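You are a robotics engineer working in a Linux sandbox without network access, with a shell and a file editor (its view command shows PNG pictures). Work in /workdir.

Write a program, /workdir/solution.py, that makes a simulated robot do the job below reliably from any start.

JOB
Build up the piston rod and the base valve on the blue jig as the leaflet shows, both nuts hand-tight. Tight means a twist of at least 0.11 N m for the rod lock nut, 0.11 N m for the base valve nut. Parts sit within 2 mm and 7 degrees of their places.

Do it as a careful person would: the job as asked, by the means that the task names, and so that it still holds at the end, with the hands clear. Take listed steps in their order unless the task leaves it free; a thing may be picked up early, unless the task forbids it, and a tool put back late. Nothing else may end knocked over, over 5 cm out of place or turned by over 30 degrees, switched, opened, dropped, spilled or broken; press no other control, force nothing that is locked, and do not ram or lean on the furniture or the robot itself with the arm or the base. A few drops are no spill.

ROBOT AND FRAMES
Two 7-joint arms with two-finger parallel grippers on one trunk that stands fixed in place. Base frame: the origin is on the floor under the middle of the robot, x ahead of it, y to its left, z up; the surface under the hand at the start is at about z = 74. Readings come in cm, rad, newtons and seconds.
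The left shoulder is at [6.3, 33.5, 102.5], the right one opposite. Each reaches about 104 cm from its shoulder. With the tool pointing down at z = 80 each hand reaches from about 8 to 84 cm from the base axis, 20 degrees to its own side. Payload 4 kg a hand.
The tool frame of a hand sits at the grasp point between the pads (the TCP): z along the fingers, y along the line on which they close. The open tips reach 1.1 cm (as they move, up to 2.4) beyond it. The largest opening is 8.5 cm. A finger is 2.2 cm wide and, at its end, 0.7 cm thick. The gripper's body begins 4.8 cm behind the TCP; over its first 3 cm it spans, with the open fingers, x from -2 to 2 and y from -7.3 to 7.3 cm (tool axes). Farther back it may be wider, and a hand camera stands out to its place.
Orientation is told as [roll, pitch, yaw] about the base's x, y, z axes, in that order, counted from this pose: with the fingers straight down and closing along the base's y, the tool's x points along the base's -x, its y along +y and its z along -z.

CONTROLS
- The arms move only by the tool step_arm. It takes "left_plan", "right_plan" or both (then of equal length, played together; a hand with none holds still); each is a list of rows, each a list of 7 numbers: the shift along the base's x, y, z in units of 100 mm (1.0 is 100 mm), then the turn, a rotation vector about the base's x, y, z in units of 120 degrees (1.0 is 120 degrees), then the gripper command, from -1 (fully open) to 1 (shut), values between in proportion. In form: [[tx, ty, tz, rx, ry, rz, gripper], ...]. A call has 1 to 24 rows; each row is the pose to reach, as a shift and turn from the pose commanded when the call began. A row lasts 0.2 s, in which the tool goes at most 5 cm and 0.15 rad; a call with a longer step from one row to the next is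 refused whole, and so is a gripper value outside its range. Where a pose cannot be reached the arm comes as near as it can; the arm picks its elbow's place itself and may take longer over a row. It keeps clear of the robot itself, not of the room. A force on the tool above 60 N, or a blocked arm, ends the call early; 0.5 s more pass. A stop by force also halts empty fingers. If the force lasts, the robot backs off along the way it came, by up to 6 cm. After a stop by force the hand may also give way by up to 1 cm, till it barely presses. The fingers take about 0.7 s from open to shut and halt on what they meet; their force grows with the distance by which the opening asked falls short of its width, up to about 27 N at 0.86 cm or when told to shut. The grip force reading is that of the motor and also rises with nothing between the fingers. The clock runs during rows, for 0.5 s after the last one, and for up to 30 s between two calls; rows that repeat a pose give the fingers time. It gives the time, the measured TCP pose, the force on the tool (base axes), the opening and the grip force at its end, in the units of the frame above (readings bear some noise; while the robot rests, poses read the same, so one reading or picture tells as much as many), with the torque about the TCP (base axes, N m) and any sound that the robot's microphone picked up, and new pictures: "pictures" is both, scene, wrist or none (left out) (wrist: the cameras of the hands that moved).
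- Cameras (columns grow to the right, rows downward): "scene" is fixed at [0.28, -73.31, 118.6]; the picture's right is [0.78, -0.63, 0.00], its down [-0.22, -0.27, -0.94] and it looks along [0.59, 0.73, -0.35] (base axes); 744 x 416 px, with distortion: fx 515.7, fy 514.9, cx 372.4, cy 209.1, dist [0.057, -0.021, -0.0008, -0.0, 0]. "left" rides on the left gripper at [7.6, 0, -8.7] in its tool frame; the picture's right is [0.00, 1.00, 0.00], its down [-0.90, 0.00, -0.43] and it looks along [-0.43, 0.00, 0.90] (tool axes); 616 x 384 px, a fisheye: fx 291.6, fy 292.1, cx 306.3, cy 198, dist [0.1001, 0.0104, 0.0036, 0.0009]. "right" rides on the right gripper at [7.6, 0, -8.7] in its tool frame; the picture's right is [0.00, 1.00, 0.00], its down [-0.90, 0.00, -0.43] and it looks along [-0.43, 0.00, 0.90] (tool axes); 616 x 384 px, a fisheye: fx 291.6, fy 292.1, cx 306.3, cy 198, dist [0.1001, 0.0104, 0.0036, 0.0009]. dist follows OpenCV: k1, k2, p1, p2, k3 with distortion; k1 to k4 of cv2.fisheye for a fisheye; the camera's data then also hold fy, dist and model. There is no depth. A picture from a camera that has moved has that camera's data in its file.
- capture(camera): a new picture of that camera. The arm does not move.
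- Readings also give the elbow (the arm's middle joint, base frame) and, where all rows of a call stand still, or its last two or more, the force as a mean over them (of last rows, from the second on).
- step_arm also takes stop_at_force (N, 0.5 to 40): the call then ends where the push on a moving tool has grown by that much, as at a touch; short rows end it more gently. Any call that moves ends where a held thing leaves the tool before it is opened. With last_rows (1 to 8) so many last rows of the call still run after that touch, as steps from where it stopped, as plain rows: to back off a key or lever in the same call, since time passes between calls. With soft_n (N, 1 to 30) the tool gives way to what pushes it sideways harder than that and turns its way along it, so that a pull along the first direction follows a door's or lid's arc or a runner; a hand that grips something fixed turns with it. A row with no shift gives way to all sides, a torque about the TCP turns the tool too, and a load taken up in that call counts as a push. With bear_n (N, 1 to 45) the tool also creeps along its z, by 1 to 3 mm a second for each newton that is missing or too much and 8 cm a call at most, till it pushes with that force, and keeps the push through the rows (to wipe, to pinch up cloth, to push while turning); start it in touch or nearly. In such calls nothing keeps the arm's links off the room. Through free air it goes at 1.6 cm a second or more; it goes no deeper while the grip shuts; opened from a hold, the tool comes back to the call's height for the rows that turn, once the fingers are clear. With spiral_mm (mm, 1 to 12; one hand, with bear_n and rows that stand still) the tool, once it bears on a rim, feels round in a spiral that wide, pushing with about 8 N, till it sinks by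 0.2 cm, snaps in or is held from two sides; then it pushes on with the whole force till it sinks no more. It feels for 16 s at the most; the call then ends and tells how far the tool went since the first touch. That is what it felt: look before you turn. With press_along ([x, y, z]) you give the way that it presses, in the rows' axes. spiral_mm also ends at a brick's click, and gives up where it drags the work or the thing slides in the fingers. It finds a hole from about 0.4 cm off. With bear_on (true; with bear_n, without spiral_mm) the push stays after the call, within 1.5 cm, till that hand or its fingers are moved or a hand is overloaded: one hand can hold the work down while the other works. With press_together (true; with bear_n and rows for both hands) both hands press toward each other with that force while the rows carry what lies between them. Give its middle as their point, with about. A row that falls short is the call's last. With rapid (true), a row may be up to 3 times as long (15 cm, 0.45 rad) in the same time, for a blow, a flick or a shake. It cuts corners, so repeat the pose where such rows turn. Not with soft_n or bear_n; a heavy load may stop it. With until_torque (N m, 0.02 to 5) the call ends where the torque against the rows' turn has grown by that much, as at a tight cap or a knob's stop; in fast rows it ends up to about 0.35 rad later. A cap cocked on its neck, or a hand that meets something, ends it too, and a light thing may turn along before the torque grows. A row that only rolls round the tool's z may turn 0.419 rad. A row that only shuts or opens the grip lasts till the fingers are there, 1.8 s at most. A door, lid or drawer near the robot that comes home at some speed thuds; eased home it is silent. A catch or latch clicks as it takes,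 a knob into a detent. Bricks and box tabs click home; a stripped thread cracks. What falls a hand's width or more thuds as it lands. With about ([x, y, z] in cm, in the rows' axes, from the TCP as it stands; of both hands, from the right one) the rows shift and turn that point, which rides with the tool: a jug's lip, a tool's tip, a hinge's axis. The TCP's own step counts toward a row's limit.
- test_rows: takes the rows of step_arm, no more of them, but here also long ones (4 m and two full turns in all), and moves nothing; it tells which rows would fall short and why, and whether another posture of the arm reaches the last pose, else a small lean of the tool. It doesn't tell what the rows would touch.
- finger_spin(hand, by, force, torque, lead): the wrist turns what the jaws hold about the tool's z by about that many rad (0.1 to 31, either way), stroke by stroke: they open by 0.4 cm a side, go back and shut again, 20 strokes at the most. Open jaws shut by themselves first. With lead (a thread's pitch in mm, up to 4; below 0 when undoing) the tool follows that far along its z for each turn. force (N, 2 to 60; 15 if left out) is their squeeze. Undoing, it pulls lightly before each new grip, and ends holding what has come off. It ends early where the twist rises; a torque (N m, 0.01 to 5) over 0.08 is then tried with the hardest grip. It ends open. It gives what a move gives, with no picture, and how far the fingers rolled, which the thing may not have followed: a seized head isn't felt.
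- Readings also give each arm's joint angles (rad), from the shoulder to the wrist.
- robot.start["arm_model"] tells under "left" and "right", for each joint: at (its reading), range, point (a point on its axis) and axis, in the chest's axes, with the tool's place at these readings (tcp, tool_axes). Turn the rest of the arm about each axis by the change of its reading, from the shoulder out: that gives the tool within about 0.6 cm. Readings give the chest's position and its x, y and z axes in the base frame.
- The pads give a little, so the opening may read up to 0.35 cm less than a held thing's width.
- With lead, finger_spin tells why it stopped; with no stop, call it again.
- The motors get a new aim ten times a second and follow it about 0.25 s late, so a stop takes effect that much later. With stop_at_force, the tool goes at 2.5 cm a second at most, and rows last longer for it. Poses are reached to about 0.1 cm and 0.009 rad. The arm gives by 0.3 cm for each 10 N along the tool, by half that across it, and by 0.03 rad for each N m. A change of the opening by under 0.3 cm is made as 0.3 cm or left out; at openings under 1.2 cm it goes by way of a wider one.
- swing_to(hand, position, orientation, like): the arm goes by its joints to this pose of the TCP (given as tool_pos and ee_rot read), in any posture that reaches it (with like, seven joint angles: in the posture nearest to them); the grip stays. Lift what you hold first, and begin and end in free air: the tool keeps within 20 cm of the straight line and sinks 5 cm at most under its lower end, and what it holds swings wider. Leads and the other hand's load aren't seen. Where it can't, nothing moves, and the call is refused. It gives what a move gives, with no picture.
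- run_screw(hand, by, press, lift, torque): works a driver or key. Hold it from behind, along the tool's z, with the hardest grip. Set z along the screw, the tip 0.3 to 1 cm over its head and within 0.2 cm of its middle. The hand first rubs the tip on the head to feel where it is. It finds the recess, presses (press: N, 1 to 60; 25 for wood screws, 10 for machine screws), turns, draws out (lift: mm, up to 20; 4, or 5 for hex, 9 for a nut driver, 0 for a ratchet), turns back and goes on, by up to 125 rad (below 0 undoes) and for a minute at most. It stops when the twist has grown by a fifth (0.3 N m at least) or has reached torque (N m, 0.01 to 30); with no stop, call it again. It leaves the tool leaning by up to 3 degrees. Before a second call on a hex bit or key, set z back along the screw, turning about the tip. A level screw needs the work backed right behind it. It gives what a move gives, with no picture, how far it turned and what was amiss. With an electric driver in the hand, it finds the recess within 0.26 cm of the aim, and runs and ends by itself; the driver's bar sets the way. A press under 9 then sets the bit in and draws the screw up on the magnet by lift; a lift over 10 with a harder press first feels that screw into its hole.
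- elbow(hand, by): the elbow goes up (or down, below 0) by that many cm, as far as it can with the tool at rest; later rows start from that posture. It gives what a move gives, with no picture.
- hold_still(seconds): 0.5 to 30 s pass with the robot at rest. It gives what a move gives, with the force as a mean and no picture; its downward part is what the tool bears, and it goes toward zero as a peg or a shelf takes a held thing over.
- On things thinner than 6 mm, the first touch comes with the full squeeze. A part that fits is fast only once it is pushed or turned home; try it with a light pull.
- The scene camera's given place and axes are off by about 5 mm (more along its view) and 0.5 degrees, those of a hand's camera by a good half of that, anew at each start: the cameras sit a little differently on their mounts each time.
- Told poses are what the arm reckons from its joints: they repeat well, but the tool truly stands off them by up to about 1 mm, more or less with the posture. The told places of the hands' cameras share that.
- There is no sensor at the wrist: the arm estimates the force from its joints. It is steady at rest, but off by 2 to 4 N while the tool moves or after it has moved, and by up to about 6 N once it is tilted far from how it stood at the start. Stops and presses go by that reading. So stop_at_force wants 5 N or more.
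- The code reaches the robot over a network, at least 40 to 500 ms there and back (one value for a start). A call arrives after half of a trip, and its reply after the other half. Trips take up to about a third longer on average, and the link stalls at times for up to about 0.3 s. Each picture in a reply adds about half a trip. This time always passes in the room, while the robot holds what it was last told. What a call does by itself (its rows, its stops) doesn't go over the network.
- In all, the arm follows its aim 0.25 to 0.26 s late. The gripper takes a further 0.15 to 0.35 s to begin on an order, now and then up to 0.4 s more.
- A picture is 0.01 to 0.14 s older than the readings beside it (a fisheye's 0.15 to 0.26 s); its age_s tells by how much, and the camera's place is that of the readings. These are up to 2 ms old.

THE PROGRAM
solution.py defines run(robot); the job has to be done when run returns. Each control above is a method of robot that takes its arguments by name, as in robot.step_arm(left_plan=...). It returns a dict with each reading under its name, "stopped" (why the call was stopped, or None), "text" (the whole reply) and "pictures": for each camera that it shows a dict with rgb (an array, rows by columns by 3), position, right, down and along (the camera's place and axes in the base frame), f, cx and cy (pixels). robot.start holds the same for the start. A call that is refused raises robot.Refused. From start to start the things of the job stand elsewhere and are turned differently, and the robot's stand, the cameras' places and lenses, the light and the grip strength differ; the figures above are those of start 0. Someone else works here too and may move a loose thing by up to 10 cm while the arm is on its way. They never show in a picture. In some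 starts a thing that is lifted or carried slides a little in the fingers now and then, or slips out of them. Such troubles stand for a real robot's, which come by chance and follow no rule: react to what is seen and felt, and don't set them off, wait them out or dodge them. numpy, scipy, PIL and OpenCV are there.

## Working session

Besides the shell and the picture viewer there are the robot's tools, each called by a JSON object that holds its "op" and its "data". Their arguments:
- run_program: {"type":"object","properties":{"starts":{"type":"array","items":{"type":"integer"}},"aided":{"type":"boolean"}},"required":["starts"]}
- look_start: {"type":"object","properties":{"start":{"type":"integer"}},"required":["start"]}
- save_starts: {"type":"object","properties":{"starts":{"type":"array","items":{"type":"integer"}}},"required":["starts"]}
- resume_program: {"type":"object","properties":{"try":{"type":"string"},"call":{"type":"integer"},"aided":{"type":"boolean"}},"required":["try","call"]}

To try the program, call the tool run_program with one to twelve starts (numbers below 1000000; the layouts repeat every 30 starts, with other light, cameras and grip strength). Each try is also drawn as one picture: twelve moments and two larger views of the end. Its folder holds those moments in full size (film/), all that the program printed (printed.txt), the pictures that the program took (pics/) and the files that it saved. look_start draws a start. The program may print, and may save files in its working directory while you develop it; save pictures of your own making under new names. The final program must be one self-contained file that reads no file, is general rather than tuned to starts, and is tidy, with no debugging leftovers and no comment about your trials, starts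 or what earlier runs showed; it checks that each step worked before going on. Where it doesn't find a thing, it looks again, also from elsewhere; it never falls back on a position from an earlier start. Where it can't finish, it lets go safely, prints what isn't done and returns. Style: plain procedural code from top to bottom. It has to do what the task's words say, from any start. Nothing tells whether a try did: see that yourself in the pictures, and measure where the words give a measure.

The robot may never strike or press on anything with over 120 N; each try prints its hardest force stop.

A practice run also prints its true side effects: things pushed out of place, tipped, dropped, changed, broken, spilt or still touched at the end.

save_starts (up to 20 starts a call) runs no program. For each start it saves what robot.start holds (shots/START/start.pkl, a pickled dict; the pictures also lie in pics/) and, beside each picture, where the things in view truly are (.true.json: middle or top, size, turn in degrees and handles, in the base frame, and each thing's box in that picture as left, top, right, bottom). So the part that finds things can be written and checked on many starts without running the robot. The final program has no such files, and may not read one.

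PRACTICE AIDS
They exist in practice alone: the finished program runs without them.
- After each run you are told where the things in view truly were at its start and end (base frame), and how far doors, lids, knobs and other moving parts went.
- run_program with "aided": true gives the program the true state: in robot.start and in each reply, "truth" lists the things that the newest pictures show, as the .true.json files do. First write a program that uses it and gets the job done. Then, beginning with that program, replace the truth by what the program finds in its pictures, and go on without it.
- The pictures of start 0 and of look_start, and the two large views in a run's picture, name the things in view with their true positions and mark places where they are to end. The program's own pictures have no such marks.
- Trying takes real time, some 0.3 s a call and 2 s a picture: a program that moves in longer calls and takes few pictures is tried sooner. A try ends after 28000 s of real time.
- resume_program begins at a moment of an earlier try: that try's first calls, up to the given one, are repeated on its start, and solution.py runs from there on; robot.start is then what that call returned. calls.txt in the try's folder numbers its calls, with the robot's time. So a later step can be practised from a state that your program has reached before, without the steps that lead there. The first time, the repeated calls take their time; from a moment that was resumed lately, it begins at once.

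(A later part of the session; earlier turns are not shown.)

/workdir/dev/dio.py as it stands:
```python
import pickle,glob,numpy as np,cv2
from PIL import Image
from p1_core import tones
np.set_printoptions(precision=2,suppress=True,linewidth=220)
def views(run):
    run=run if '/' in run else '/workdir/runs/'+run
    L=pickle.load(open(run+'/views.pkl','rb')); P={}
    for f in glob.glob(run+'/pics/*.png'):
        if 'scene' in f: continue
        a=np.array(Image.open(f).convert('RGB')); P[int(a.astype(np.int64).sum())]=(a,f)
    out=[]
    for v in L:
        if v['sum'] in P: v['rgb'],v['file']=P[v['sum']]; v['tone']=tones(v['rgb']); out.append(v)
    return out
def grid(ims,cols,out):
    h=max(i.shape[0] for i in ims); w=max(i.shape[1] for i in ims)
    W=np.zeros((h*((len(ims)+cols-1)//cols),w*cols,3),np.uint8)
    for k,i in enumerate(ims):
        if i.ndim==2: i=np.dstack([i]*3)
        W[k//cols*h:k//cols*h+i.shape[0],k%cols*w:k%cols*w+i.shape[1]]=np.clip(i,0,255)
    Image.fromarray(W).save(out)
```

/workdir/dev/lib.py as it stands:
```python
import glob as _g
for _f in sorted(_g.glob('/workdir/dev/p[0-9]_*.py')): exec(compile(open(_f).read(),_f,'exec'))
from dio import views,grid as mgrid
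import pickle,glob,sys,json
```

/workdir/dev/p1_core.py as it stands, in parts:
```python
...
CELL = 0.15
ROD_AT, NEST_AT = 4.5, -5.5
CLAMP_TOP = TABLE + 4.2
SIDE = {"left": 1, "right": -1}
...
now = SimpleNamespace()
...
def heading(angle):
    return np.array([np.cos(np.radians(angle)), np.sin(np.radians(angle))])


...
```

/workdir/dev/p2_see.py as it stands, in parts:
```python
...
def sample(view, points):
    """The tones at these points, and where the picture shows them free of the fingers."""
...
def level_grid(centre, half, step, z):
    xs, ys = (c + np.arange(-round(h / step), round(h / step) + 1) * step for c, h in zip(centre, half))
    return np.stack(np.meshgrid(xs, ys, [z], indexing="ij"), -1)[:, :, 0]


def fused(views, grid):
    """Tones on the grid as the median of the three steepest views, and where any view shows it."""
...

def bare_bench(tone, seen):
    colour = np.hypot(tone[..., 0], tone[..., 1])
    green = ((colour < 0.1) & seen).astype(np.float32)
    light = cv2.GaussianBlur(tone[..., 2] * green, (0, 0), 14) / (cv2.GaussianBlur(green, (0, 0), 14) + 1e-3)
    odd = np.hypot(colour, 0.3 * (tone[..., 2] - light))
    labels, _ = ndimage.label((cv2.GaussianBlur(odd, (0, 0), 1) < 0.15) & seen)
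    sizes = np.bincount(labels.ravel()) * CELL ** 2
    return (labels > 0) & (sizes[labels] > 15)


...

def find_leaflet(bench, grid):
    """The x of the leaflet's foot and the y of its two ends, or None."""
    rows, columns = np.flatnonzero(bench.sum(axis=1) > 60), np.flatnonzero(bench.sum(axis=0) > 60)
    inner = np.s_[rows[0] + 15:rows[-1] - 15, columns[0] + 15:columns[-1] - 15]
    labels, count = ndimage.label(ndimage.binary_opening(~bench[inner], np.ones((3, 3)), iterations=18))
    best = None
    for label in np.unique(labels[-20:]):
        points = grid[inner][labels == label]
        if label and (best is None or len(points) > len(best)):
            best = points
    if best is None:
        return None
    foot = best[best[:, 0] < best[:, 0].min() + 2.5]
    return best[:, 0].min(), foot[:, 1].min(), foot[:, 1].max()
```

```bash
cd /workdir/dev; cp p2_see.py old_p2.txt; python - <<'E'
s=open('p2_see.py').read()
head=s[:s.index('def bare_bench')]
leaf=s[s.index('def find_leaflet'):]
mid='''def large_patches(mask):
    labels, _ = ndimage.label(mask)
    return (labels > 0) & (np.bincount(labels.ravel())[labels] * CELL ** 2 > 25)


def bare_bench(tone, seen):
    colour = np.hypot(tone[..., 0], tone[..., 1])
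    green = ((colour < 0.1) & seen).astype(np.float32)
    light = cv2.GaussianBlur(tone[..., 2] * green, (0, 0), 14) / (cv2.GaussianBlur(green, (0, 0), 14) + 1e-3)
    odd = np.hypot(colour, 0.3 * (tone[..., 2] - light))
    return large_patches((cv2.GaussianBlur(odd, (0, 0), 1) < 0.15) & seen)


def bare_board(tone, seen):
    return large_patches((np.hypot(tone[..., 0] - 0.35, tone[..., 1] - 0.09) < 0.15) & (tone[..., 2] > 0.15) & seen)


def on_plate(plate, along, across):
    middle, angle = plate
    return middle + along * heading(angle) + across * heading(angle + 90)


def beyond(points, plate, size):
    """How far the points lie outside the edge of a plate, given as its middle and heading."""
    offset = points[..., :2] - plate[0]
    return np.maximum(np.abs(offset @ heading(plate[1])) - size[0] / 2, np.abs(offset @ heading(plate[1] + 90)) - size[1] / 2)


def find_plate(mask, grid, size):
    """Middle and heading of the rectangle of this size that the mask fills best, or None."""
    around, coarse = level_grid((0, 0), (12.6, 12.6), 2 * CELL, 0), mask[::2, ::2].astype(np.float32)
    best, plate = 0.55, None
    for angle in range(0, 180, 2):
        edge = beyond(around, ((0, 0), angle), size)
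        inner, outer = (edge < 0) & (edge > -1.5), (edge > 0) & (edge < 1.5)
        fill = cv2.filter2D(coarse, -1, inner / inner.sum() - outer / outer.sum())
        if fill.max() > best:
            best, plate = fill.max(), (grid[::2, ::2, :2].reshape(-1, 2)[fill.argmax()], angle)
    return plate


def find_jig(tone, grid):
    """The blue plate, heading from the nest toward the rod's clamp, or None."""
    blue = (tone[..., 1] > 0.5) & (tone[..., 0] < 0.2)
    jig = find_plate(blue, grid, JIG_SIZE)
    if jig is None:
        return None
    ends = [beyond(grid, (on_plate(jig, along, 0), jig[1]), (4.5, 4.5)) < 0 for along in (ROD_AT, -ROD_AT)]
    return jig[0], jig[1] + (0 if tone[..., 2][ends[0]].mean() > tone[..., 2][ends[1]].mean() else 180)


'''
spots='''

def small_things(tone, seen, grid):
    """Spots that have the size of a part: each one's place, and its looks (radius, tones of rim and core)."""
    ground = bare_bench(tone, seen) | bare_board(tone, seen) | (beyond(grid, now.jig, JIG_SIZE) < 0.3)
    depth = cv2.GaussianBlur(ndimage.distance_transform_edt(~ground) * CELL, (0, 0), 1)
    peaks = (depth == ndimage.maximum_filter(depth, 19)) & (depth > 0.5) & (depth < 2.7)
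    spots = []
    for i, j in np.argwhere(peaks):
        near = np.s_[max(i - 25, 0):i + 26, max(j - 25, 0):j + 26]
        places, radius = grid[near][..., :2], depth[i, j] + 0.1
        away = np.linalg.norm(places - grid[i, j, :2], axis=-1)
        if not seen[near][away < radius + 0.3].all() or ground[near][np.abs(away - radius - 0.7) < 0.15].mean() < 0.6:
            continue
        body = ~ground[near] & (away < radius + 0.4)
        xy, radius = places[body].mean(axis=0), np.sqrt(body.sum() / np.pi) * CELL
        away = np.linalg.norm(places - xy, axis=-1)
        rim = np.median(tone[near][(away > 0.45 * radius) & (away < 0.8 * radius)], axis=0)
        if all(np.linalg.norm(xy - other) > 1.4 for other, _ in spots):
            spots.append((xy, np.r_[radius, rim, tone[near][away < 0.4].mean(axis=0)]))
    return spots
'''
open('p2_see.py','w').write(head+mid+leaf+spots)
c=open('p1_core.py').read()
c=c.replace('ROD_AT, NEST_AT = 4.5, -5.5\n','JIG_SIZE, BOARD_SIZE = (20.0, 9.0), (17.0, 11.0)\nROD_AT, NEST_AT = 4.5, -5.5\n')
open('p1_core.py','w').write(c)
E
cat > e8.py <<'E'
from lib import *
import time
P0={'sleeve':[.95,.2,.09,-.85,.1,.05,-1],'base nut':[.98,.32,.08,0,.25,.08,-.4],'lock nut':[1,.26,0,-.2,.2,.2,-.5],'bolt':[1.04,.35,-.14,-.15,.35,-.05,-.15],'cone':[1.37,.52,.52,-.45,.3,.3,-.4],'spring':[1.46,0,.58,-.6,0,.3,-.7],'collar':[1.6,.35,.08,.45,.1,0,-.2],'bumper':[1.65,.87,-.3,-.26,.4,-.1,-.6],'piston':[1.87,.81,-.25,-.53,.6,-.1,-1],'body':[1.87,.36,.09,-.2,.3,.1,-.8],'seal':[1.9,.32,.13,-.7,.2,.1,-.8],'foam':[2.1,.5,-.39,.03,.5,-.3,-.6],'bush':[2.22,.33,.14,0,.4,0,-1],'cap':[2.55,1.28,.1,-.75,.5,0,-.8],
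 'large':[1.4,0,.6,-.3,.3,.2,.1],'small':[1,.5,-.4,-.3,.35,0,.1],'stop':[1.2,.35,.09,-.1,.35,.09,.1]}
names=list(P0)+['large','large','small']; M=np.array([P0[n] for n in names]); sd=np.array([.15,.07,.07,.2,.2,.2,.5])
D={n:[] for n in P0}; H={n:[] for n in P0}; out={}
for r in (60,61,62,63,65,66,67,68,69,70,71,72):
    V=views(f'018_start{r}'); t0=time.time()
    g=level_grid((62,0),(42,70),CELL,74.6); tone,seen=fused(V[:12],g)
    now.jig=find_jig(tone,g); b=find_plate(bare_board(tone,seen),g,BOARD_SIZE); S=small_things(tone,seen,g)
    C=(((np.array([s[1] for s in S])[:,None]-M)/sd)**2).sum(-1); I,J=optimize.linear_sum_assignment(C)
    print(r,now.jig,b,len(S),'%.1fs'%(time.time()-t0),[(names[j],round(C[i,j])) for i,j in zip(I,J) if C[i,j]>12],[(S[i][0],S[i][1],round(C[i].min())) for i in range(len(S)) if i not in I])
    for i,j in zip(I,J): D[names[j]].append(S[i][1])
    out[r]=(now.jig,b,[(names[j],S[i][0]) for i,j in zip(I,J)])
    for v in V:
        if v['tag'][0]=='hover':
            xy=v['tag'][1]; k=np.argmin([np.linalg.norm(S[i][0]-xy) for i in I])
            if np.linalg.norm(S[I[k]][0]-xy)>1.5: continue
            gg=level_grid(xy,(12,12),CELL,v['tag'][2]+.6); tt,ss=sample(v,gg); T=[s for s in small_things(tt,ss,gg) if np.linalg.norm(s[0]-xy)<1.2]
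            if T: H[names[J[k]]].append(T[0][1])
for n in D:
    print(n,len(D[n]),np.mean(D[n],0),np.std(D[n],0))
    if H[n]: print('     ',len(H[n]),np.mean(H[n],0),np.std(H[n],0))
pickle.dump((out,D,H),open('surv.pkl','wb'))
E
python e8.py
```

```text
60 (array([59.9 ,  3.15]), 90) (array([ 68.3 , -22.65]), 94) 46 2.2s [('small', 20), ('small', 25)] [(array([ 65.78, -28.6 ]), array([1.02, 0.36, 0.1 , 0.09, 0.36, 0.11, 0.09]), 2), (array([78.8 ,  3.16]), array([ 1.02,  0.32,  0.08, -0.03,  0.32,  0.08, -0.13]), 0), (array([ 83.19, -31.77]), array([0.85, 0.33, 0.1 , 0.01, 0.3 , 0.14, 0.01]), 2), (array([ 83.25, -26.67]), array([ 0.92,  0.34,  0.07,  0.01,  0.31,  0.13, -0.04]), 1), (array([ 83.28, -23.64]), array([ 0.8 ,  0.33,  0.1 , -0.03,  0.28,  0.16, -0.08]), 2), (array([87.97, -4.35]), array([ 0.86,  0.33,  0.09, -0.05,  0.3 ,  0.1 , -0.38]), 1), (array([ 88.18, -24.55]), array([ 0.73,  0.35,  0.06, -0.15,  0.35,  0.06, -0.18]), 4), (array([ 88.16, -15.36]), array([ 0.77,  0.35,  0.07, -0.1 ,  0.35,  0.08, -0.23]), 3), (array([ 88.03, -13.26]), array([ 0.87,  0.35,  0.06, -0.2 ,  0.36,  0.02, -0.41]), 2), (array([88.04, -6.1 ]), array([ 0.85,  0.35,  0.07, -0.13,  0.34,  0.07, -0.46]), 2), (array([89.06, -0.69]), array([ 0.81,  0.36,  0.07, -0.08,  0.36,  0.07, -0.17]), 2), (array([ 96.47, -30.46]), array([ 0.99,  0.43,  0.05, -0.35,  0.62, -0.05, -0.87]), 10), (array([ 96.46, -21.51]), array([ 0.8 ,  0.35,  0.07, -0.13,  0.36,  0.07, -0.  ]), 3), (array([96.93, -9.77]), array([0.89, 0.36, 0.07, 0.08, 0.37, 0.06, 0.07]), 2), (array([ 97.81, -26.86]), array([0.92, 0.37, 0.05, 0.06, 0.36, 0.05, 0.02]), 2), (array([ 98.64, -56.85]), array([ 1.54,  0.4 , -0.05, -0.27,  0.55, -0.37, -0.35]), 17), (array([ 98.63, -50.84]), array([ 1.58,  0.41, -0.16, -0.26,  0.55, -0.43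, -0.3 ]), 19), (array([98.6 , 55.65]), array([ 1.43,  0.39, -0.03, -0.67,  0.39, -0.04, -0.74]), 17), (array([98.6 , 57.15]), array([ 1.43,  0.39, -0.07, -0.72,  0.44, -0.08, -0.8 ]), 18), (array([98.6 , 58.65]), array([ 1.43,  0.41, -0.07, -0.76,  0.43, -0.1 , -0.86]), 20), (array([98.6 , 60.15]), array([ 1.43,  0.4 , -0.04, -0.77,  0.42,  0.01, -0.87]), 18), (array([98.6 , 61.65]), array([ 1.43,  0.4 , -0.05, -0.77,  0.41,  0.04, -0.87]), 19), (array([98.8 , -1.84]), array([ 1.74,  0.35,  0.07, -0.18,  0.35,  0.07, -0.35]), 2), (array([103.46, -23.29]), array([ 0.86,  0.35,  0.06, -0.49,  0.35,  0.06, -0.74]), 7), (array([103.53, -20.68]), array([ 0.73,  0.38,  0.06, -0.34,  0.37,  0.06, -0.36]), 7), (array([103.12, -10.14]), array([ 1.41,  0.35,  0.07, -0.37,  0.35,  0.08, -0.39]), 5)]
61 (array([ 64.4 , -11.85]), 90) (array([ 68.  , -33.75]), 102) 51 2.0s [('small', 18)] [(array([ 66.39, -39.82]), array([1.09, 0.35, 0.12, 0.02, 0.35, 0.11, 0.16]), 1), (array([ 78.05, -28.28]), array([ 1.03,  0.33,  0.08,  0.16,  0.28,  0.1 , -0.58]), 1), (array([83.21, -9.18]), array([ 0.83,  0.35,  0.09, -0.12,  0.34,  0.1 , -0.19]), 2), (array([ 83.69, -32.65]), array([ 0.92,  0.3 ,  0.22, -0.4 ,  0.22,  0.35, -0.6 ]), 10), (array([ 84.8 , -43.65]), array([ 1.92,  0.04,  0.66, -0.77,  0.31,  0.21, -0.76]), 15), (array([ 87.24, -23.33]), array([ 0.86,  0.35,  0.09,  0.06,  0.35,  0.1 , -0.07]), 2), (array([ 87.23, -16.48]), array([0.87, 0.35, 0.1 , 0.08, 0.35, 0.1 , 0.03]), 2), (array([ 87.73, -40.25]), array([ 1.12,  0.25,  0.22, -0.09,  0.21,  0.26, -0.04]), 7), (array([88.14, -3.98]), array([ 0.86,  0.35,  0.08, -0.18,  0.35,  0.07, -0.22]), 2), (array([ 88.17, -32.18]), array([ 0.87,  0.34,  0.11, -0.09,  0.33,  0.12, -0.19]), 1), (array([ 88.41, -43.34]), array([ 1.07,  0.34,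  0.09, -0.15,  0.35,  0.06, -0.16]), 1), (array([ 90.72, -43.64]), array([ 1.11,  0.35,  0.09, -0.44,  0.37,  0.09, -0.59]), 5), (array([ 93.39, -47.45]), array([ 0.78,  0.31,  0.12, -0.31,  0.32,  0.1 , -0.53]), 5), (array([ 93.39, -29.16]), array([ 0.87,  0.33,  0.11, -0.3 ,  0.34,  0.07, -0.7 ]), 3), (array([ 93.38, -20.28]), array([ 0.85,  0.33,  0.12, -0.2 ,  0.32,  0.14, -0.49]), 2), (array([ 93.49, -40.39]), array([ 0.8 ,  0.34,  0.11, -0.41,  0.34,  0.12, -0.57]), 6), (array([ 93.49, -31.17]), array([ 0.88,  0.35,  0.09, -0.04,  0.35,  0.09, -0.19]), 1), (array([ 93.55, -22.12]), array([ 0.9 ,  0.35,  0.09, -0.14,  0.35,  0.1 , -0.44]), 1), (array([ 93.55, -13.16]), array([ 0.93,  0.35,  0.1 , -0.12,  0.34,  0.1 , -0.35]), 1), (array([94.76, -7.1 ]), array([ 0.85,  0.38,  0.07, -0.11,  0.38,  0.07, -0.24]), 2), (array([ 95.07, -26.19]), array([0.95, 0.36, 0.09, 0.01, 0.36, 0.09, 0.02]), 1), (array([ 95.03, -17.  ]), array([ 1.  ,  0.35,  0.09, -0.04,  0.35,  0.1 , -0.12]), 1), (array([ 95.43, -44.31]), array([ 1.18,  0.33,  0.13, -0.11,  0.29,  0.19, -0.25]), 1), (array([ 98.76, -44.77]), array([ 1.46,  0.51,  0.06, -0.73,  0.55,  0.04, -0.8 ]), 20), (array([ 98.68, -34.66]), array([ 1.07,  0.31,  0.21, -0.28,  0.26,  0.33, -0.52]), 8), (array([98.78, -3.85]), array([ 1.05,  0.35,  0.07, -0.08,  0.35,  0.07, -0.1 ]), 1), (array([102.58, -38.52]), array([ 0.95,  0.23,  0.31, -0.18,  0.16,  0.43, -0.5 ]), 17), (array([102.68, -49.48]), array([ 1.18,  0.41,  0.09, -0.54,  0.57,  0.  , -0.78]), 10), (array([102.87, -41.  ]), array([ 1.01,  0.34,  0.1 , -0.36,  0.35,  0.1 , -0.18]), 4), (array([103.66, -18.82]), array([ 0.66,  0.36,  0.09,  0.06,  0.36,  0.08, -0.  ]), 6), (array([103.57,  -2.01]), array([ 0.83,  0.36,  0.09, -0.09,  0.36,  0.08, -0.35]), 2)]
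62 (array([65.3 , -7.05]), 90) (array([ 72.8 , -28.35]), 100) 35 2.0s [('large', 23), ('large', 25), ('large', 15), ('small', 25), ('small', 20)] [(array([ 50.7 , -24.53]), array([ 1.01,  0.32,  0.07, -0.21,  0.3 ,  0.08, -0.61]), 1), (array([ 68.98, -23.54]), array([ 0.81,  0.42, -0.09,  0.1 ,  0.44, -0.17, -0.01]), 6), (array([ 89.63, -30.73]), array([ 0.84,  0.33,  0.1 , -0.03,  0.29,  0.15, -0.11]), 1), (array([ 89.96, -36.47]), array([ 1.13,  0.37,  0.05, -0.12,  0.37,  0.02, -0.2 ]), 1), (array([ 89.85, -25.62]), array([ 0.86,  0.36,  0.07, -0.08,  0.35,  0.08, -0.12]), 2), (array([ 92.43, -36.47]), array([ 1.21,  0.37,  0.04, -0.44,  0.39,  0.03, -0.6 ]), 6), (array([ 95.47, -21.77]), array([ 0.9 ,  0.37,  0.02, -0.15,  0.39, -0.02, -0.37]), 3), (array([ 95.56, -32.65]), array([ 0.88,  0.37,  0.05, -0.21,  0.36,  0.06, -0.51]), 3), (array([ 95.6 , -12.46]), array([ 0.77,  0.33,  0.09, -0.09,  0.32,  0.1 , -0.33]), 2), (array([ 95.67, -23.82]), array([ 0.9 ,  0.37,  0.05, -0.11,  0.36,  0.06, -0.34]), 2), (array([ 95.83, -14.56]), array([ 0.87,  0.36,  0.05, -0.08,  0.36,  0.06, -0.29]), 2), (array([95.96, -5.3 ]), array([ 0.85,  0.36,  0.06, -0.13,  0.36,  0.07, -0.24]), 2), (array([97.3 , -9.39]), array([ 0.9 ,  0.37,  0.05, -0.09,  0.37,  0.05, -0.19]), 2), (array([101.08, -36.24]), array([ 1.53,  0.53,  0.01, -0.69,  0.6 , -0.02, -0.9 ]), 21), (array([103.26,   2.12]), array([ 1.42,  0.42, -0.11, -0.62,  0.5 , -0.26, -0.71]), 16)]
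63 (array([59.9 , -7.05]), 90) (array([ 65.9 , -34.35]), 66) 49 2.0s [('small', 21), ('small', 14)] [(array([ 51.27, -27.04]), array([ 1.04,  0.33,  0.07, -0.11,  0.3 ,  0.08, -0.63]), 1), (array([ 78.89, -17.26]), array([ 0.91,  0.32,  0.08, -0.05,  0.33,  0.08, -0.1 ]), 1), (array([ 78.92, -11.36]), array([ 1.04,  0.32,  0.08, -0.08,  0.33,  0.08, -0.14]), 1), (array([79.05, -4.63]), array([ 1.04,  0.34,  0.08, -0.03,  0.34,  0.08, -0.21]), 1), (array([ 79.75, -27.96]), array([ 0.95,  0.32,  0.13, -0.19,  0.24,  0.3 , -0.67]), 3), (array([ 82.68, -11.4 ]), array([ 0.9 ,  0.34,  0.08,  0.06,  0.34,  0.08, -0.15]), 1), (array([ 83.71, -26.76]), array([ 1.03,  0.34,  0.09, -0.07,  0.33,  0.1 , -0.29]), 0), (array([ 84.07, -37.79]), array([ 1.18,  0.35,  0.07, -0.21,  0.35,  0.05, -0.29]), 1), (array([ 86.11, -37.77]), array([ 1.18,  0.36,  0.07, -0.44,  0.37,  0.06, -0.76]), 6), (array([ 86.14, -27.7 ]), array([0.87, 0.35, 0.06, 0.13, 0.36, 0.06, 0.13]), 3), (array([88.34, -4.5 ]), array([ 1.16,  0.34,  0.08,  0.06,  0.35,  0.07, -0.22]), 1), (array([ 88.42, -14.42]), array([ 1.17,  0.33,  0.09,  0.04,  0.32,  0.11, -0.28]), 1), (array([88.33, -6.56]), array([ 1.15,  0.35,  0.08, -0.06,  0.34,  0.09, -0.47]), 1), (array([ 88.58, -23.55]), array([ 1.24,  0.34,  0.08,  0.03,  0.35,  0.04, -0.34]), 1), (array([ 88.7 , -40.94]), array([ 1.13,  0.32,  0.1 , -0.  ,  0.32,  0.09, -0.46]), 1), (array([89.32, -0.34]), array([ 0.88,  0.36,  0.06, -0.05,  0.37,  0.07, -0.28]), 1), (array([ 89.71, -20.36]), array([ 0.99,  0.35,  0.08,  0.  ,  0.33,  0.08, -0.18]), 1), (array([ 89.75, -10.74]), array([ 1.  ,  0.35,  0.08, -0.14,  0.35,  0.07, -0.27]), 1), (array([ 90.21, -37.68]), array([ 1.42,  0.35,  0.08, -0.17,  0.31,  0.14, -0.42]), 4), (array([ 93.29, -37.74]), array([ 1.58,  0.48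,  0.04, -0.73,  0.54,  0.  , -0.85]), 14), (array([98.47, -7.66]), array([ 1.51,  0.36,  0.07, -0.06,  0.36,  0.07, -0.18]), 5), (array([ 98.6, -46.8]), array([ 1.59,  0.39, -0.1 , -0.47,  0.45, -0.2 , -0.59]), 16), (array([98.66, 47.55]), array([ 1.5 ,  0.4 , -0.11, -0.57,  0.52, -0.33, -0.71]), 18), (array([ 98.77, -26.7 ]), array([ 1.61,  0.35,  0.07, -0.09,  0.36,  0.07, -0.15]), 5), (array([98.75, 51.15]), array([ 1.43,  0.38, -0.04, -0.79,  0.38, -0.05, -0.85]), 18), (array([100.4 , -21.86]), array([ 1.  ,  0.36,  0.07, -0.04,  0.36,  0.07, -0.08]), 1), (array([103.06,  -0.79]), array([1.  , 0.41, 0.07, 0.14, 0.41, 0.07, 0.14]), 4), (array([103.34, -23.6 ]), array([ 1.24,  0.36,  0.08, -0.51,  0.35,  0.09, -0.61]), 6), (array([103.47, -10.77]), array([ 0.96,  0.39,  0.01, -0.43,  0.39,  0.  , -0.48]), 7)]
65 (array([59.9 , -7.35]), 90) (array([ 60.2 , -33.45]), 96) 55 2.0s [('small', 22), ('small', 33)] [(array([ 51.84, -20.41]), array([ 0.94,  0.31,  0.08, -0.06,  0.27,  0.09, -0.8 ]), 1), (array([ 78.49, -18.27]), array([ 1.12,  0.33,  0.05, -0.08,  0.33,  0.07, -0.16]), 1), (array([ 78.67, -27.61]), array([ 1.47,  0.32,  0.07, -0.2 ,  0.32,  0.13, -0.18]), 4), (array([ 78.74, -11.25]), array([ 1.03,  0.32,  0.06, -0.07,  0.32,  0.06, -0.19]), 1), (array([78.98, -4.64]), array([ 1.14,  0.32,  0.07, -0.  ,  0.32,  0.06, -0.2 ]), 1), (array([82.33, -0.71]), array([ 0.73,  0.33,  0.07, -0.13,  0.32,  0.06, -0.16]), 4), (array([ 82.75, -32.38]), array([ 1.07,  0.32,  0.08, -0.11,  0.24,  0.18, -0.15]), 1), (array([ 82.73, -11.84]), array([ 0.86,  0.34,  0.06,  0.07,  0.33,  0.06, -0.1 ]), 1), (array([ 82.83, -18.91]), array([ 1.  ,  0.34,  0.06,  0.08,  0.34,  0.06, -0.1 ]), 1), (array([ 83.21, -38.56]), array([ 1.13,  0.34,  0.06, -0.19,  0.35,  0.04, -0.22]), 1),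 (array([ 83.13, -27.38]), array([ 1.05,  0.34,  0.07, -0.1 ,  0.32,  0.08, -0.26]), 1), (array([ 85.14, -38.69]), array([ 1.03,  0.35,  0.05, -0.52,  0.37,  0.04, -0.63]), 6), (array([ 87.53, -41.98]), array([ 0.86,  0.31,  0.07, -0.09,  0.32,  0.07, -0.61]), 1), (array([ 87.96, -16.02]), array([ 1.12,  0.34,  0.06, -0.03,  0.34,  0.06,  0.01]), 1), (array([88.07, -5.73]), array([ 0.94,  0.34,  0.06,  0.07,  0.36,  0.06, -0.16]), 1), (array([ 89.  , -29.95]), array([ 1.05,  0.35,  0.06,  0.01,  0.35,  0.04, -0.01]), 1), (array([ 89.15, -38.8 ]), array([ 1.31,  0.34,  0.07, -0.11,  0.29,  0.15, -0.21]), 1), (array([ 89.08, -20.23]), array([ 0.98,  0.34,  0.06,  0.02,  0.34,  0.05, -0.03]), 1), (array([ 89.28, -11.03]), array([ 0.85,  0.34,  0.06,  0.  ,  0.33,  0.07, -0.1 ]), 1), (array([89.38, -0.96]), array([ 1.09,  0.33,  0.05, -0.1 ,  0.31,  0.03, -0.2 ]), 1), (array([92.  , -0.75]), array([ 0.95,  0.34,  0.06, -0.03,  0.32,  0.06, -0.07]), 1), (array([ 92.12, -38.89]), array([ 1.51,  0.48,  0.02, -0.79,  0.55, -0.02, -0.88]), 18), (array([ 95.6 , -42.61]), array([ 1.42,  0.34,  0.07, -0.02,  0.49,  0.  , -0.77]), 6), (array([96.16, -0.76]), array([ 0.9 ,  0.34,  0.05, -0.01,  0.34,  0.06, -0.04]), 1), (array([ 97.27, -29.19]), array([0.94, 0.35, 0.05, 0.03, 0.38, 0.05, 0.03]), 2), (array([ 97.87, -15.17]), array([1.14, 0.34, 0.06, 0.09, 0.35, 0.06, 0.18]), 1), (array([ 98.12, -39.15]), array([ 1.99,  0.34,  0.06, -0.13,  0.34,  0.06, -0.09]), 3), (array([ 98.65, -27.61]), array([ 0.99,  0.35,  0.05, -0.03,  0.35,  0.05, -0.1 ]), 1), (array([99.19, 20.55]), array([ 1.59,  0.38, -0.13, -0.6 ,  0.46, -0.22, -0.66]), 21), (array([99.24, 37.05]), array([ 1.49,  0.38, -0.11, -0.63,  0.48, -0.25, -0.68]), 18), (array([99.2 , 42.45]), array([ 1.59,  0.38, -0.13, -0.59,  0.49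, -0.28, -0.66]), 22), (array([99.21, 47.25]), array([ 1.59,  0.39, -0.14, -0.54,  0.51, -0.31, -0.67]), 21), (array([102.6, -39.3]), array([ 1.68,  0.61, -0.03, -0.56,  0.84, -0.14, -0.83]), 22), (array([103.17, -12.25]), array([ 1.11,  0.39, -0.01, -0.4 ,  0.39, -0.  , -0.49]), 6), (array([103.16,  -1.45]), array([1.24, 0.39, 0.05, 0.13, 0.39, 0.05, 0.14]), 2)]
66 (array([65.  , -2.25]), 90) (array([ 69.8 , -31.35]), 108) 43 2.0s [('small', 18), ('small', 18), ('spring', 15), ('large', 13)] [(array([ 34.64, -14.61]), array([ 0.93,  0.33,  0.07, -0.03,  0.25,  0.1 , -0.72]), 1), (array([ 70.91, -25.63]), array([ 1.4 ,  0.22,  0.28,  0.05,  0.06,  0.4 , -0.1 ]), 18), (array([ 83.97, -24.56]), array([ 0.93,  0.29,  0.2 , -0.31,  0.19,  0.36, -0.67]), 8), (array([84.14, -7.87]), array([ 0.84,  0.33,  0.07, -0.12,  0.32,  0.09, -0.15]), 2), (array([84.56, -0.89]), array([ 0.89,  0.33,  0.07, -0.11,  0.32,  0.07, -0.18]), 1), (array([ 88.43, -33.89]), array([ 1.29,  0.35,  0.06, -0.23,  0.36,  0.03, -0.3 ]), 2), (array([88.44, -7.77]), array([ 0.75,  0.34,  0.07,  0.01,  0.34,  0.08, -0.11]), 3), (array([ 88.6 , -27.85]), array([ 0.99,  0.32,  0.11, -0.07,  0.29,  0.14, -0.14]), 1), (array([ 88.64, -22.72]), array([ 0.82,  0.34,  0.08, -0.09,  0.33,  0.09, -0.16]), 2), (array([ 90.76, -33.87]), array([ 1.21,  0.36,  0.05, -0.55,  0.38,  0.04, -0.72]), 8), (array([ 93.55, -36.9 ]), array([ 1.19,  0.32,  0.09, -0.01,  0.33,  0.07, -0.56]), 2), (array([ 94.15, -27.94]), array([ 1.14,  0.34,  0.07, -0.02,  0.32,  0.09, -0.51]), 1), (array([ 94.47, -19.06]), array([ 1.14,  0.35,  0.06, -0.1 ,  0.34,  0.08, -0.33]), 1), (array([ 94.91, -11.62]), array([ 0.88,  0.34,  0.07, -0.11,  0.33,  0.08, -0.41]), 1), (array([ 95.39, -33.31]), array([ 1.36,  0.35,  0.08, -0.12,  0.31,  0.14,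 -0.4 ]), 2), (array([ 96.38, -25.63]), array([ 0.99,  0.35,  0.06,  0.03,  0.35,  0.06, -0.  ]), 1), (array([ 96.66, -16.12]), array([ 0.88,  0.35,  0.07, -0.01,  0.35,  0.06, -0.01]), 2), (array([97.08, -6.37]), array([ 0.9 ,  0.36,  0.07, -0.11,  0.36,  0.07, -0.24]), 1), (array([ 98.94, -33.04]), array([ 1.57,  0.51,  0.02, -0.83,  0.59, -0.01, -1.04]), 19), (array([103.24, -41.72]), array([ 1.48,  0.39, -0.17, -0.42,  0.57, -0.47, -0.44]), 16), (array([103.15, -27.52]), array([ 1.45,  0.35,  0.07, -0.11,  0.36,  0.06, -0.22]), 3), (array([103.53,   0.77]), array([ 1.02,  0.42, -0.1 , -0.78,  0.45, -0.16, -0.79]), 14), (array([103.45,  58.96]), array([ 1.15,  0.4 , -0.07, -0.67,  0.46, -0.14, -0.78]), 11)]
67 (array([59.9 ,  3.15]), 90) (array([ 58.4 , -24.75]), 92) 38 1.9s [('small', 22), ('large', 35), ('large', 22), ('large', 40), ('small', 32)] [(array([ 55.54, -30.47]), array([ 1.13,  0.36,  0.09,  0.06,  0.35,  0.1 , -0.05]), 1), (array([ 61.07, -30.15]), array([ 1.21,  0.27,  0.27, -0.  ,  0.09,  0.49, -0.17]), 14), (array([ 82.34, -28.41]), array([ 0.89,  0.33,  0.1 ,  0.02,  0.33,  0.11, -0.03]), 1), (array([ 82.83, -33.08]), array([1.23, 0.33, 0.06, 0.05, 0.28, 0.07, 0.09]), 1), (array([ 87.54, -19.53]), array([ 0.79,  0.35,  0.07, -0.35,  0.35,  0.07, -0.52]), 5), (array([89.84,  1.86]), array([1.18, 0.37, 0.06, 0.06, 0.38, 0.06, 0.07]), 1), (array([97.63, -6.9 ]), array([ 0.96,  0.36,  0.07, -0.05,  0.38,  0.06, -0.09]), 1), (array([97.88, -8.98]), array([ 0.98,  0.35,  0.07, -0.08,  0.35,  0.07, -0.09]), 1), (array([ 98.45, -43.8 ]), array([ 1.59,  0.41, -0.21, -0.36,  0.54, -0.55, -0.51]), 24), (array([ 98.42, -29.99]), array([ 1.69,  0.42, -0.11, -0.49,  0.57, -0.43, -0.73]), 22), (array([98.66,  1.67]), array([1.42, 0.36, 0.07, 0.05, 0.36, 0.07, 0.24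]), 3), (array([98.59,  4.65]), array([ 1.44,  0.35,  0.06, -0.03,  0.36,  0.07, -0.09]), 3), (array([98.6, 56.1]), array([ 1.43,  0.39, -0.05, -0.66,  0.41, -0.06, -0.68]), 17), (array([98.58, 59.7 ]), array([ 1.45,  0.41, -0.04, -0.73,  0.4 , -0.09, -0.75]), 19), (array([98.55, 62.4 ]), array([ 1.49,  0.4 , -0.07, -0.66,  0.44, -0.08, -0.75]), 18), (array([98.74,  6.9 ]), array([ 1.36,  0.38,  0.02, -0.05,  0.38, -0.  , -0.27]), 3), (array([100.14,  -5.02]), array([ 1.18,  0.37,  0.06, -0.01,  0.37,  0.07, -0.07]), 1), (array([103.06,  -4.6 ]), array([ 1.59,  0.35,  0.08, -0.25,  0.35,  0.08, -0.35]), 5)]
68 (array([59.9 , -6.75]), 90) (array([ 69.8 , -30.45]), 94) 48 1.9s [('small', 13)] [(array([ 67.83, -36.26]), array([ 1.08,  0.36,  0.12, -0.  ,  0.35,  0.11,  0.13]), 1), (array([ 79.61, -23.57]), array([ 0.83,  0.31,  0.18, -0.39,  0.28,  0.25, -0.47]), 8), (array([79.48, -0.62]), array([ 0.87,  0.33,  0.08,  0.01,  0.33,  0.08, -0.03]), 1), (array([ 80.45, -35.55]), array([ 1.59,  0.16,  0.49, -0.57,  0.13,  0.52, -0.6 ]), 9), (array([81.83,  3.98]), array([0.98, 0.34, 0.07, 0.04, 0.33, 0.07, 0.05]), 1), (array([ 88.15, -18.44]), array([ 0.77,  0.35,  0.06, -0.16,  0.35,  0.06, -0.43]), 3), (array([ 89.58, -33.23]), array([ 0.88,  0.35,  0.1 , -0.01,  0.32,  0.14, -0.15]), 1), (array([ 92.58, -32.77]), array([ 1.28,  0.51,  0.01, -0.64,  0.61, -0.03, -0.84]), 20), (array([ 95.8 , -36.28]), array([ 1.02,  0.47,  0.04, -0.55,  0.58, -0.03, -0.75]), 15), (array([ 98.36, -68.4 ]), array([ 1.5 ,  0.45, -0.19, -0.09,  0.6 , -0.57, -0.12]), 20), (array([ 98.34, -56.25]), array([ 1.49,  0.44, -0.18, -0.17,  0.59, -0.48, -0.24]), 17), (array([ 98.3 , -53.25]), array([ 1.43,  0.45, -0.24, -0.2 ,  0.59, -0.6 , -0.27]), 20), (array([ 98.45, -48.75]), array([ 1.59,  0.42, -0.16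, -0.28,  0.52, -0.34, -0.34]), 18), (array([ 98.45, -41.1 ]), array([ 1.59,  0.4 , -0.11, -0.38,  0.48, -0.23, -0.39]), 17), (array([98.6 , 30.75]), array([ 1.44,  0.42, -0.12, -0.4 ,  0.5 , -0.25, -0.48]), 12), (array([98.6 , 32.85]), array([ 1.43,  0.42, -0.11, -0.42,  0.5 , -0.25, -0.51]), 12), (array([98.6 , 34.35]), array([ 1.43,  0.42, -0.09, -0.43,  0.5 , -0.26, -0.53]), 13), (array([98.6 , 35.85]), array([ 1.43,  0.42, -0.09, -0.43,  0.5 , -0.24, -0.54]), 12), (array([98.6 , 37.35]), array([ 1.43,  0.41, -0.1 , -0.43,  0.5 , -0.21, -0.55]), 12), (array([98.6 , 38.85]), array([ 1.43,  0.41, -0.11, -0.43,  0.51, -0.21, -0.56]), 12), (array([98.6 , 40.35]), array([ 1.43,  0.42, -0.11, -0.43,  0.53, -0.31, -0.49]), 13), (array([98.66, 44.09]), array([ 1.49,  0.42, -0.07, -0.43,  0.53, -0.32, -0.47]), 16), (array([98.66, 47.55]), array([ 1.5 ,  0.43, -0.09, -0.44,  0.55, -0.28, -0.51]), 16), (array([ 98.68, -19.27]), array([0.76, 0.36, 0.06, 0.07, 0.36, 0.06, 0.07]), 4), (array([98.91,  1.24]), array([ 1.27,  0.45, -0.1 , -0.33,  0.48, -0.16, -0.86]), 8), (array([102.92, -31.23]), array([ 1.45,  0.7 , -0.07, -0.46,  0.82, -0.14, -0.59]), 19), (array([103.03, -17.57]), array([ 1.23,  0.35,  0.08, -0.22,  0.36,  0.08, -0.29]), 1), (array([103.45,  -4.56]), array([ 0.79,  0.37,  0.05, -0.3 ,  0.37,  0.05, -0.32]), 5)]
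69 (array([64.7 , -1.65]), 92) (array([ 67.7 , -23.85]), 74) 43 1.9s [('small', 18), ('large', 63), ('large', 44), ('large', 50), ('small', 42)] [(array([ 42.37, -22.37]), array([ 0.93,  0.29,  0.07, -0.3 ,  0.3 ,  0.07, -0.44]), 2), (array([ 62.7 , -29.04]), array([ 1.09,  0.34,  0.09,  0.08,  0.34,  0.1 , -0.  ]), 1), (array([82.73,  1.15]), array([ 1.11,  0.3 ,  0.08, -0.1 ,  0.3 ,  0.09, -0.21]), 1), (array([82.66,  4.51]), array([1.02, 0.31, 0.07, 0.11, 0.31, 0.09, 0.07]), 1), (array([ 82.9 , -12.72]), array([ 0.84,  0.32,  0.07, -0.06,  0.31,  0.07, -0.02]), 2), (array([82.96, -4.67]), array([ 1.02,  0.31,  0.08,  0.  ,  0.33,  0.08, -0.02]), 1), (array([ 83.9 , -22.18]), array([ 1.08,  0.31,  0.15, -0.28,  0.18,  0.35, -0.73]), 6), (array([87.39, -3.  ]), array([0.83, 0.33, 0.09, 0.1 , 0.33, 0.11, 0.08]), 2), (array([ 88.46, -32.23]), array([ 1.07,  0.33,  0.07, -0.07,  0.3 ,  0.12, -0.13]), 1), (array([ 88.54, -25.33]), array([ 1.1 ,  0.33,  0.09, -0.08,  0.26,  0.18, -0.2 ]), 1), (array([93.98, -5.59]), array([ 1.15,  0.31,  0.1 , -0.02,  0.3 ,  0.1 , -0.12]), 1), (array([ 94.22, -25.21]), array([ 1.3 ,  0.34,  0.07,  0.02,  0.32,  0.08, -0.37]), 2), (array([ 94.18, -16.79]), array([ 1.18,  0.34,  0.07,  0.03,  0.34,  0.07, -0.01]), 1), (array([ 94.74, -33.29]), array([ 1.18,  0.32,  0.08, -0.01,  0.32,  0.06, -0.53]), 2), (array([95.16, -2.82]), array([ 0.89,  0.34,  0.07, -0.09,  0.35,  0.07, -0.27]), 1), (array([99.8 , -8.01]), array([0.83, 0.34, 0.07, 0.14, 0.34, 0.07, 0.13]), 3), (array([100.29, -29.16]), array([ 1.49,  0.52,  0.01, -0.78,  0.58, -0.03, -0.97]), 22), (array([103.53,  -1.16]), array([ 0.67,  0.34,  0.07, -0.02,  0.34,  0.07, -0.3 ]), 5), (array([103.72, -32.55]), array([ 0.7 ,  0.35,  0.08, -0.18,  0.41,  0.05, -0.53]), 5), (array([103.66, -23.84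]), array([ 0.66,  0.34,  0.07, -0.18,  0.34,  0.07, -0.31]), 6), (array([103.65, -19.8 ]), array([0.71, 0.32, 0.1 , 0.07, 0.31, 0.1 , 0.04]), 4), (array([103.45, -16.09]), array([0.91, 0.33, 0.07, 0.14, 0.33, 0.07, 0.14]), 2), (array([103.66, -12.3 ]), array([ 0.6 ,  0.35,  0.07, -0.1 ,  0.34,  0.07, -0.1 ]), 7)]
70 (array([65.  ,  2.85]), 92) (array([ 73.7 , -25.95]), 94) 41 1.9s [('small', 27), ('small', 22), ('large', 16), ('large', 19)] [(array([82.62,  2.42]), array([ 0.82,  0.31,  0.1 , -0.09,  0.31,  0.12, -0.14]), 2), (array([82.62,  9.53]), array([ 0.96,  0.33,  0.07, -0.08,  0.33,  0.07, -0.15]), 1), (array([ 83.16, -12.44]), array([ 0.92,  0.33,  0.15, -0.49,  0.22,  0.35, -0.6 ]), 8), (array([ 86.84, -27.93]), array([0.9 , 0.34, 0.07, 0.12, 0.31, 0.12, 0.1 ]), 2), (array([ 87.08, -30.76]), array([ 0.88,  0.33,  0.06, -0.07,  0.33,  0.06, -0.13]), 1), (array([ 87.13, -23.11]), array([ 1.  ,  0.34,  0.08, -0.05,  0.3 ,  0.13, -0.07]), 1), (array([ 87.19, -19.36]), array([ 1.  ,  0.33,  0.1 , -0.03,  0.25,  0.17, -0.07]), 1), (array([ 87.32, -15.18]), array([ 0.9 ,  0.33,  0.09, -0.04,  0.25,  0.18, -0.06]), 1), (array([ 92.57, -23.01]), array([ 0.78,  0.33,  0.07, -0.02,  0.33,  0.06, -0.19]), 2), (array([92.74,  2.86]), array([ 0.81,  0.33,  0.08, -0.14,  0.33,  0.08, -0.22]), 2), (array([ 92.87, -15.69]), array([ 0.85,  0.35,  0.07, -0.02,  0.34,  0.07, -0.27]), 1), (array([92.85, -4.68]), array([ 0.89,  0.33,  0.08, -0.24,  0.33,  0.07, -0.49]), 2), (array([92.97, -6.49]), array([ 0.85,  0.34,  0.08, -0.09,  0.34,  0.08, -0.18]), 1), (array([ 94.32, -19.96]), array([1.1 , 0.35, 0.06, 0.03, 0.35, 0.06, 0.02]), 1), (array([ 94.46, -10.75]), array([0.95, 0.34, 0.07, 0.05, 0.35, 0.06, 0.1 ]), 2), (array([94.49,  8.08]), array([ 1.02,  0.37,  0.07, -0.  ,  0.37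,  0.06, -0.06]), 1), (array([94.58, -1.22]), array([ 1.03,  0.33,  0.08, -0.02,  0.33,  0.09, -0.12]), 1), (array([101.69, -19.66]), array([0.98, 0.35, 0.07, 0.13, 0.35, 0.07, 0.05]), 2), (array([101.63,   3.15]), array([ 1.06,  0.27,  0.08, -0.12,  0.25,  0.08, -0.12]), 1), (array([101.9 ,  -8.68]), array([0.88, 0.32, 0.08, 0.09, 0.31, 0.09, 0.1 ]), 2), (array([101.92,   1.23]), array([ 0.92,  0.34,  0.07, -0.08,  0.33,  0.07, -0.15]), 1)]
71 (array([69.8 ,  3.15]), 90) (array([ 71.  , -23.55]), 82) 34 1.8s [('small', 24), ('small', 25)] [(array([ 67.52, -28.6 ]), array([1.06, 0.36, 0.11, 0.08, 0.36, 0.11, 0.07]), 2), (array([87.97, -0.95]), array([ 0.97,  0.34,  0.08, -0.01,  0.34,  0.09, -0.09]), 1), (array([88.16, -7.74]), array([ 0.8 ,  0.35,  0.09, -0.08,  0.35,  0.1 , -0.18]), 2), (array([88.42,  5.6 ]), array([ 0.87,  0.35,  0.06, -0.04,  0.35,  0.06, -0.05]), 2), (array([ 88.89, -15.94]), array([ 1.15,  0.32,  0.15, -0.34,  0.28,  0.26, -0.38]), 4), (array([ 93.71, -23.64]), array([ 1.07,  0.3 ,  0.15,  0.03,  0.27,  0.17, -0.02]), 2), (array([ 93.98, -26.99]), array([0.96, 0.36, 0.06, 0.04, 0.34, 0.09, 0.01]), 1), (array([ 99.89, -10.09]), array([ 0.88,  0.35,  0.06, -0.11,  0.36,  0.07, -0.34]), 1), (array([99.97, -1.31]), array([ 1.04,  0.36,  0.06,  0.03,  0.36,  0.07, -0.23]), 1), (array([100.2 , -28.38]), array([ 0.82,  0.35,  0.07, -0.06,  0.35,  0.06, -0.33]), 2), (array([101.53,  68.85]), array([ 2.06,  0.58, -0.18, -0.46,  0.59, -0.19, -0.46]), 15), (array([102.01,   3.34]), array([ 1.34,  0.38,  0.07, -0.01,  0.38,  0.07, -0.09]), 2), (array([102.18, -24.5 ]), array([1.02, 0.37, 0.05, 0.06, 0.36, 0.06, 0.02]), 2), (array([102.32, -15.18]), array([1.  , 0.36, 0.05, 0.11, 0.36, 0.05, 0.1 ]), 2)]
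72 (array([59.9 ,  3.45]), 90) (array([ 68.6 , -19.05]), 70) 43 1.9s [('small', 22), ('large', 60), ('large', 31), ('large', 37), ('small', 54)] [(array([44.54, -6.97]), array([ 0.92,  0.31,  0.07, -0.06,  0.26,  0.07, -0.73]), 1), (array([ 63.39, -23.83]), array([ 0.92,  0.34,  0.1 ,  0.01,  0.34,  0.1 , -0.05]), 1), (array([79.15, -9.7 ]), array([ 0.81,  0.31,  0.08, -0.07,  0.3 ,  0.09, -0.11]), 2), (array([79.14,  7.91]), array([0.92, 0.28, 0.07, 0.05, 0.3 , 0.09, 0.08]), 2), (array([79.3 , -1.51]), array([ 0.85,  0.31,  0.08, -0.04,  0.32,  0.08, -0.05]), 1), (array([79.24,  4.46]), array([ 1.09,  0.3 ,  0.08, -0.1 ,  0.29,  0.08, -0.25]), 1), (array([ 79.57, -17.54]), array([ 1.27,  0.31,  0.1 , -0.22,  0.26,  0.27, -0.47]), 3), (array([83.1, -7.3]), array([ 0.82,  0.32,  0.09,  0.08,  0.32,  0.09, -0.04]), 2), (array([ 83.46, -12.48]), array([ 0.85,  0.33,  0.08,  0.02,  0.34,  0.08, -0.07]), 1), (array([83.58, -4.52]), array([0.84, 0.33, 0.08, 0.03, 0.34, 0.08, 0.01]), 2), (array([ 83.7 , -21.63]), array([ 1.04,  0.32,  0.1 , -0.11,  0.24,  0.19, -0.2 ]), 1), (array([ 84.04, -16.82]), array([ 0.84,  0.32,  0.09, -0.06,  0.31,  0.1 , -0.16]), 1), (array([ 88.58, -31.17]), array([1.05, 0.33, 0.08, 0.06, 0.32, 0.08, 0.1 ]), 1), (array([ 88.86, -21.61]), array([ 1.2 ,  0.32,  0.08,  0.02,  0.33,  0.08, -0.08]), 1), (array([ 88.96, -11.4 ]), array([ 1.21,  0.33,  0.08, -0.  ,  0.32,  0.08, -0.28]), 1), (array([89.02, -1.8 ]), array([ 1.14,  0.3 ,  0.11,  0.06,  0.3 ,  0.12, -0.3 ]), 2), (array([90.26, -8.39]), array([ 1.08,  0.32,  0.09, -0.08,  0.31,  0.1 , -0.2 ]), 1), (array([92.13,  0.79]), array([1.14, 0.34, 0.08, 0.07, 0.35, 0.08, 0.07]), 1), (array([ 97.57, -27.96]), array([ 1.51,  0.33,  0.08,  0.01,  0.33,  0.08, -0.02]), 5), (array([ 97.69, -18.17]), array([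 1.34,  0.33,  0.08,  0.06,  0.33,  0.08, -0.  ]), 2), (array([ 97.82, -15.3 ]), array([ 1.39,  0.3 ,  0.1 ,  0.03,  0.31,  0.1 , -0.03]), 3), (array([ 98.59, -24.36]), array([ 1.48,  0.34,  0.07, -0.02,  0.34,  0.07, -0.06]), 4), (array([ 98.78, -12.01]), array([ 1.73,  0.33,  0.08, -0.02,  0.33,  0.08, -0.04]), 4)]
sleeve 12 [ 0.94  0.23  0.09 -0.86  0.22  0.09 -1.05] [0.03 0.02 0.01 0.06 0.03 0.01 0.1 ]
      10 [ 0.97  0.33  0.12 -0.89  0.14  0.03 -1.67] [0.02 0.01 0.   0.03 0.07 0.01 0.25]
base nut 12 [ 0.96  0.33  0.08 -0.04  0.32  0.09 -0.33] [0.04 0.01 0.01 0.05 0.02 0.02 0.19]
      2 [ 0.93  0.35  0.1  -0.07  0.29  0.07 -1.54] [0.   0.   0.   0.08 0.02 0.   0.07]
lock nut 12 [ 0.99  0.27  0.03 -0.24  0.23  0.23 -0.48] [0.05 0.02 0.05 0.07 0.05 0.08 0.15]
      11 [ 1.    0.3   0.13 -0.28  0.16  0.34 -1.81] [0.03 0.02 0.04 0.12 0.08 0.11 0.24]
bolt 12 [ 1.06  0.35 -0.04 -0.11  0.35 -0.03 -0.2 ] [0.05 0.04 0.08 0.11 0.06 0.11 0.18]
      7 [ 1.03  0.44 -0.24 -0.32  0.32  0.08 -0.51] [0.04 0.08 0.2  0.09 0.09 0.14 0.49]
cone 12 [ 1.35  0.52  0.52 -0.46  0.37  0.36 -0.62] [0.04 0.03 0.03 0.04 0.1  0.09 0.06]
      11 [ 1.26  0.76  0.75 -0.53  0.05  0.04 -0.68] [0.02 0.01 0.01 0.03 0.01 0.01 0.05]
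spring 12 [ 1.5  -0.01  0.58 -0.65  0.03  0.59 -0.81] [0.14 0.04 0.03 0.1  0.06 0.09 0.11]
      9 [ 1.37 -0.03  0.67 -0.75  0.05  0.06 -1.12] [0.03 0.01 0.   0.08 0.02 0.01 0.07]
collar 12 [ 1.59  0.36  0.06  0.42  0.19  0.05 -0.58] [0.05 0.01 0.01 0.04 0.05 0.01 0.1 ]
      10 [ 1.54  0.36  0.07  0.43  0.09  0.02 -0.78] [0.03 0.   0.01 0.05 0.02 0.01 0.11]
bumper 12 [ 1.64  0.86 -0.32 -0.23  0.65 -0.17 -0.99] [0.03 0.05 0.05 0.03 0.12 0.06 0.13]
      11 [ 1.52  1.01 -0.51 -0.26  0.18  0.01 -1.09] [0.03 0.04 0.03 0.06 0.03 0.01 0.16]
piston 12 [ 1.89  0.8  -0.26 -0.59  0.9  -0.31 -1.16] [0.02 0.02 0.01 0.04 0.06 0.03 0.34]
      9 [ 1.84  0.87 -0.36 -0.65  0.59 -0.08 -2.21] [0.04 0.01 0.01 0.08 0.04 0.04 0.14]
body 12 [ 1.88  0.37  0.08 -0.22  0.35  0.09 -0.99] [0.02 0.01 0.   0.04 0.02 0.01 0.23]
      10 [ 1.86  0.36  0.08 -0.23  0.23  0.04 -1.8 ] [0.03 0.01 0.01 0.04 0.08 0.01 0.24]
seal 12 [ 1.86  0.34  0.12 -0.75  0.16  0.05 -0.98] [0.04 0.01 0.01 0.06 0.04 0.02 0.1 ]
      11 [ 1.88  0.34  0.13 -0.89  0.09  0.03 -0.97] [0.04 0.01 0.01 0.03 0.02 0.01 0.15]
foam 12 [ 2.07  0.5  -0.38  0.02  0.51 -0.4  -0.03] [0.09 0.01 0.01 0.07 0.01 0.02 0.15]
      11 [ 1.93  0.5  -0.41  0.19  0.37 -0.1  -2.24] [0.04 0.01 0.01 0.08 0.04 0.09 0.1 ]
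bush 12 [ 2.21  0.33  0.13  0.05  0.4  -0.01 -0.43] [0.03 0.01 0.01 0.1  0.02 0.03 0.32]
      10 [ 2.2   0.34  0.13 -0.03  0.35  0.04 -2.27] [0.05 0.01 0.01 0.17 0.1  0.07 0.15]
cap 12 [ 2.55  1.26  0.09 -0.76  0.64  0.05 -1.15] [0.04 0.05 0.   0.04 0.13 0.02 0.13]
      6 [ 2.42  1.36  0.1  -0.84  0.13  0.03 -1.14] [0.06 0.04 0.   0.03 0.01 0.01 0.16]
large 36 [ 1.42  0.12  0.42 -0.12  0.15  0.37 -0.02] [0.14 0.08 0.11 0.14 0.07 0.08 0.22]
      32 [ 1.48 -0.07  0.64 -0.44  0.26  0.21 -0.08] [0.05 0.01 0.01 0.06 0.05 0.05 0.2 ]
small 24 [ 1.13  0.41 -0.15 -0.14  0.44 -0.18 -0.17] [0.22 0.06 0.08 0.19 0.07 0.14 0.28]
      15 [ 1.01  0.49 -0.4  -0.36  0.35  0.05 -0.11] [0.03 0.09 0.19 0.13 0.03 0.05 0.13]
stop 12 [ 1.19  0.35  0.08 -0.01  0.35  0.08 -0.04] [0.06 0.01 0.02 0.05 0.01 0.02 0.08]
      3 [ 1.25  0.34  0.12 -0.15  0.33  0.1  -0.16] [0.01 0.   0.   0.02 0.01 0.   0.01]
```

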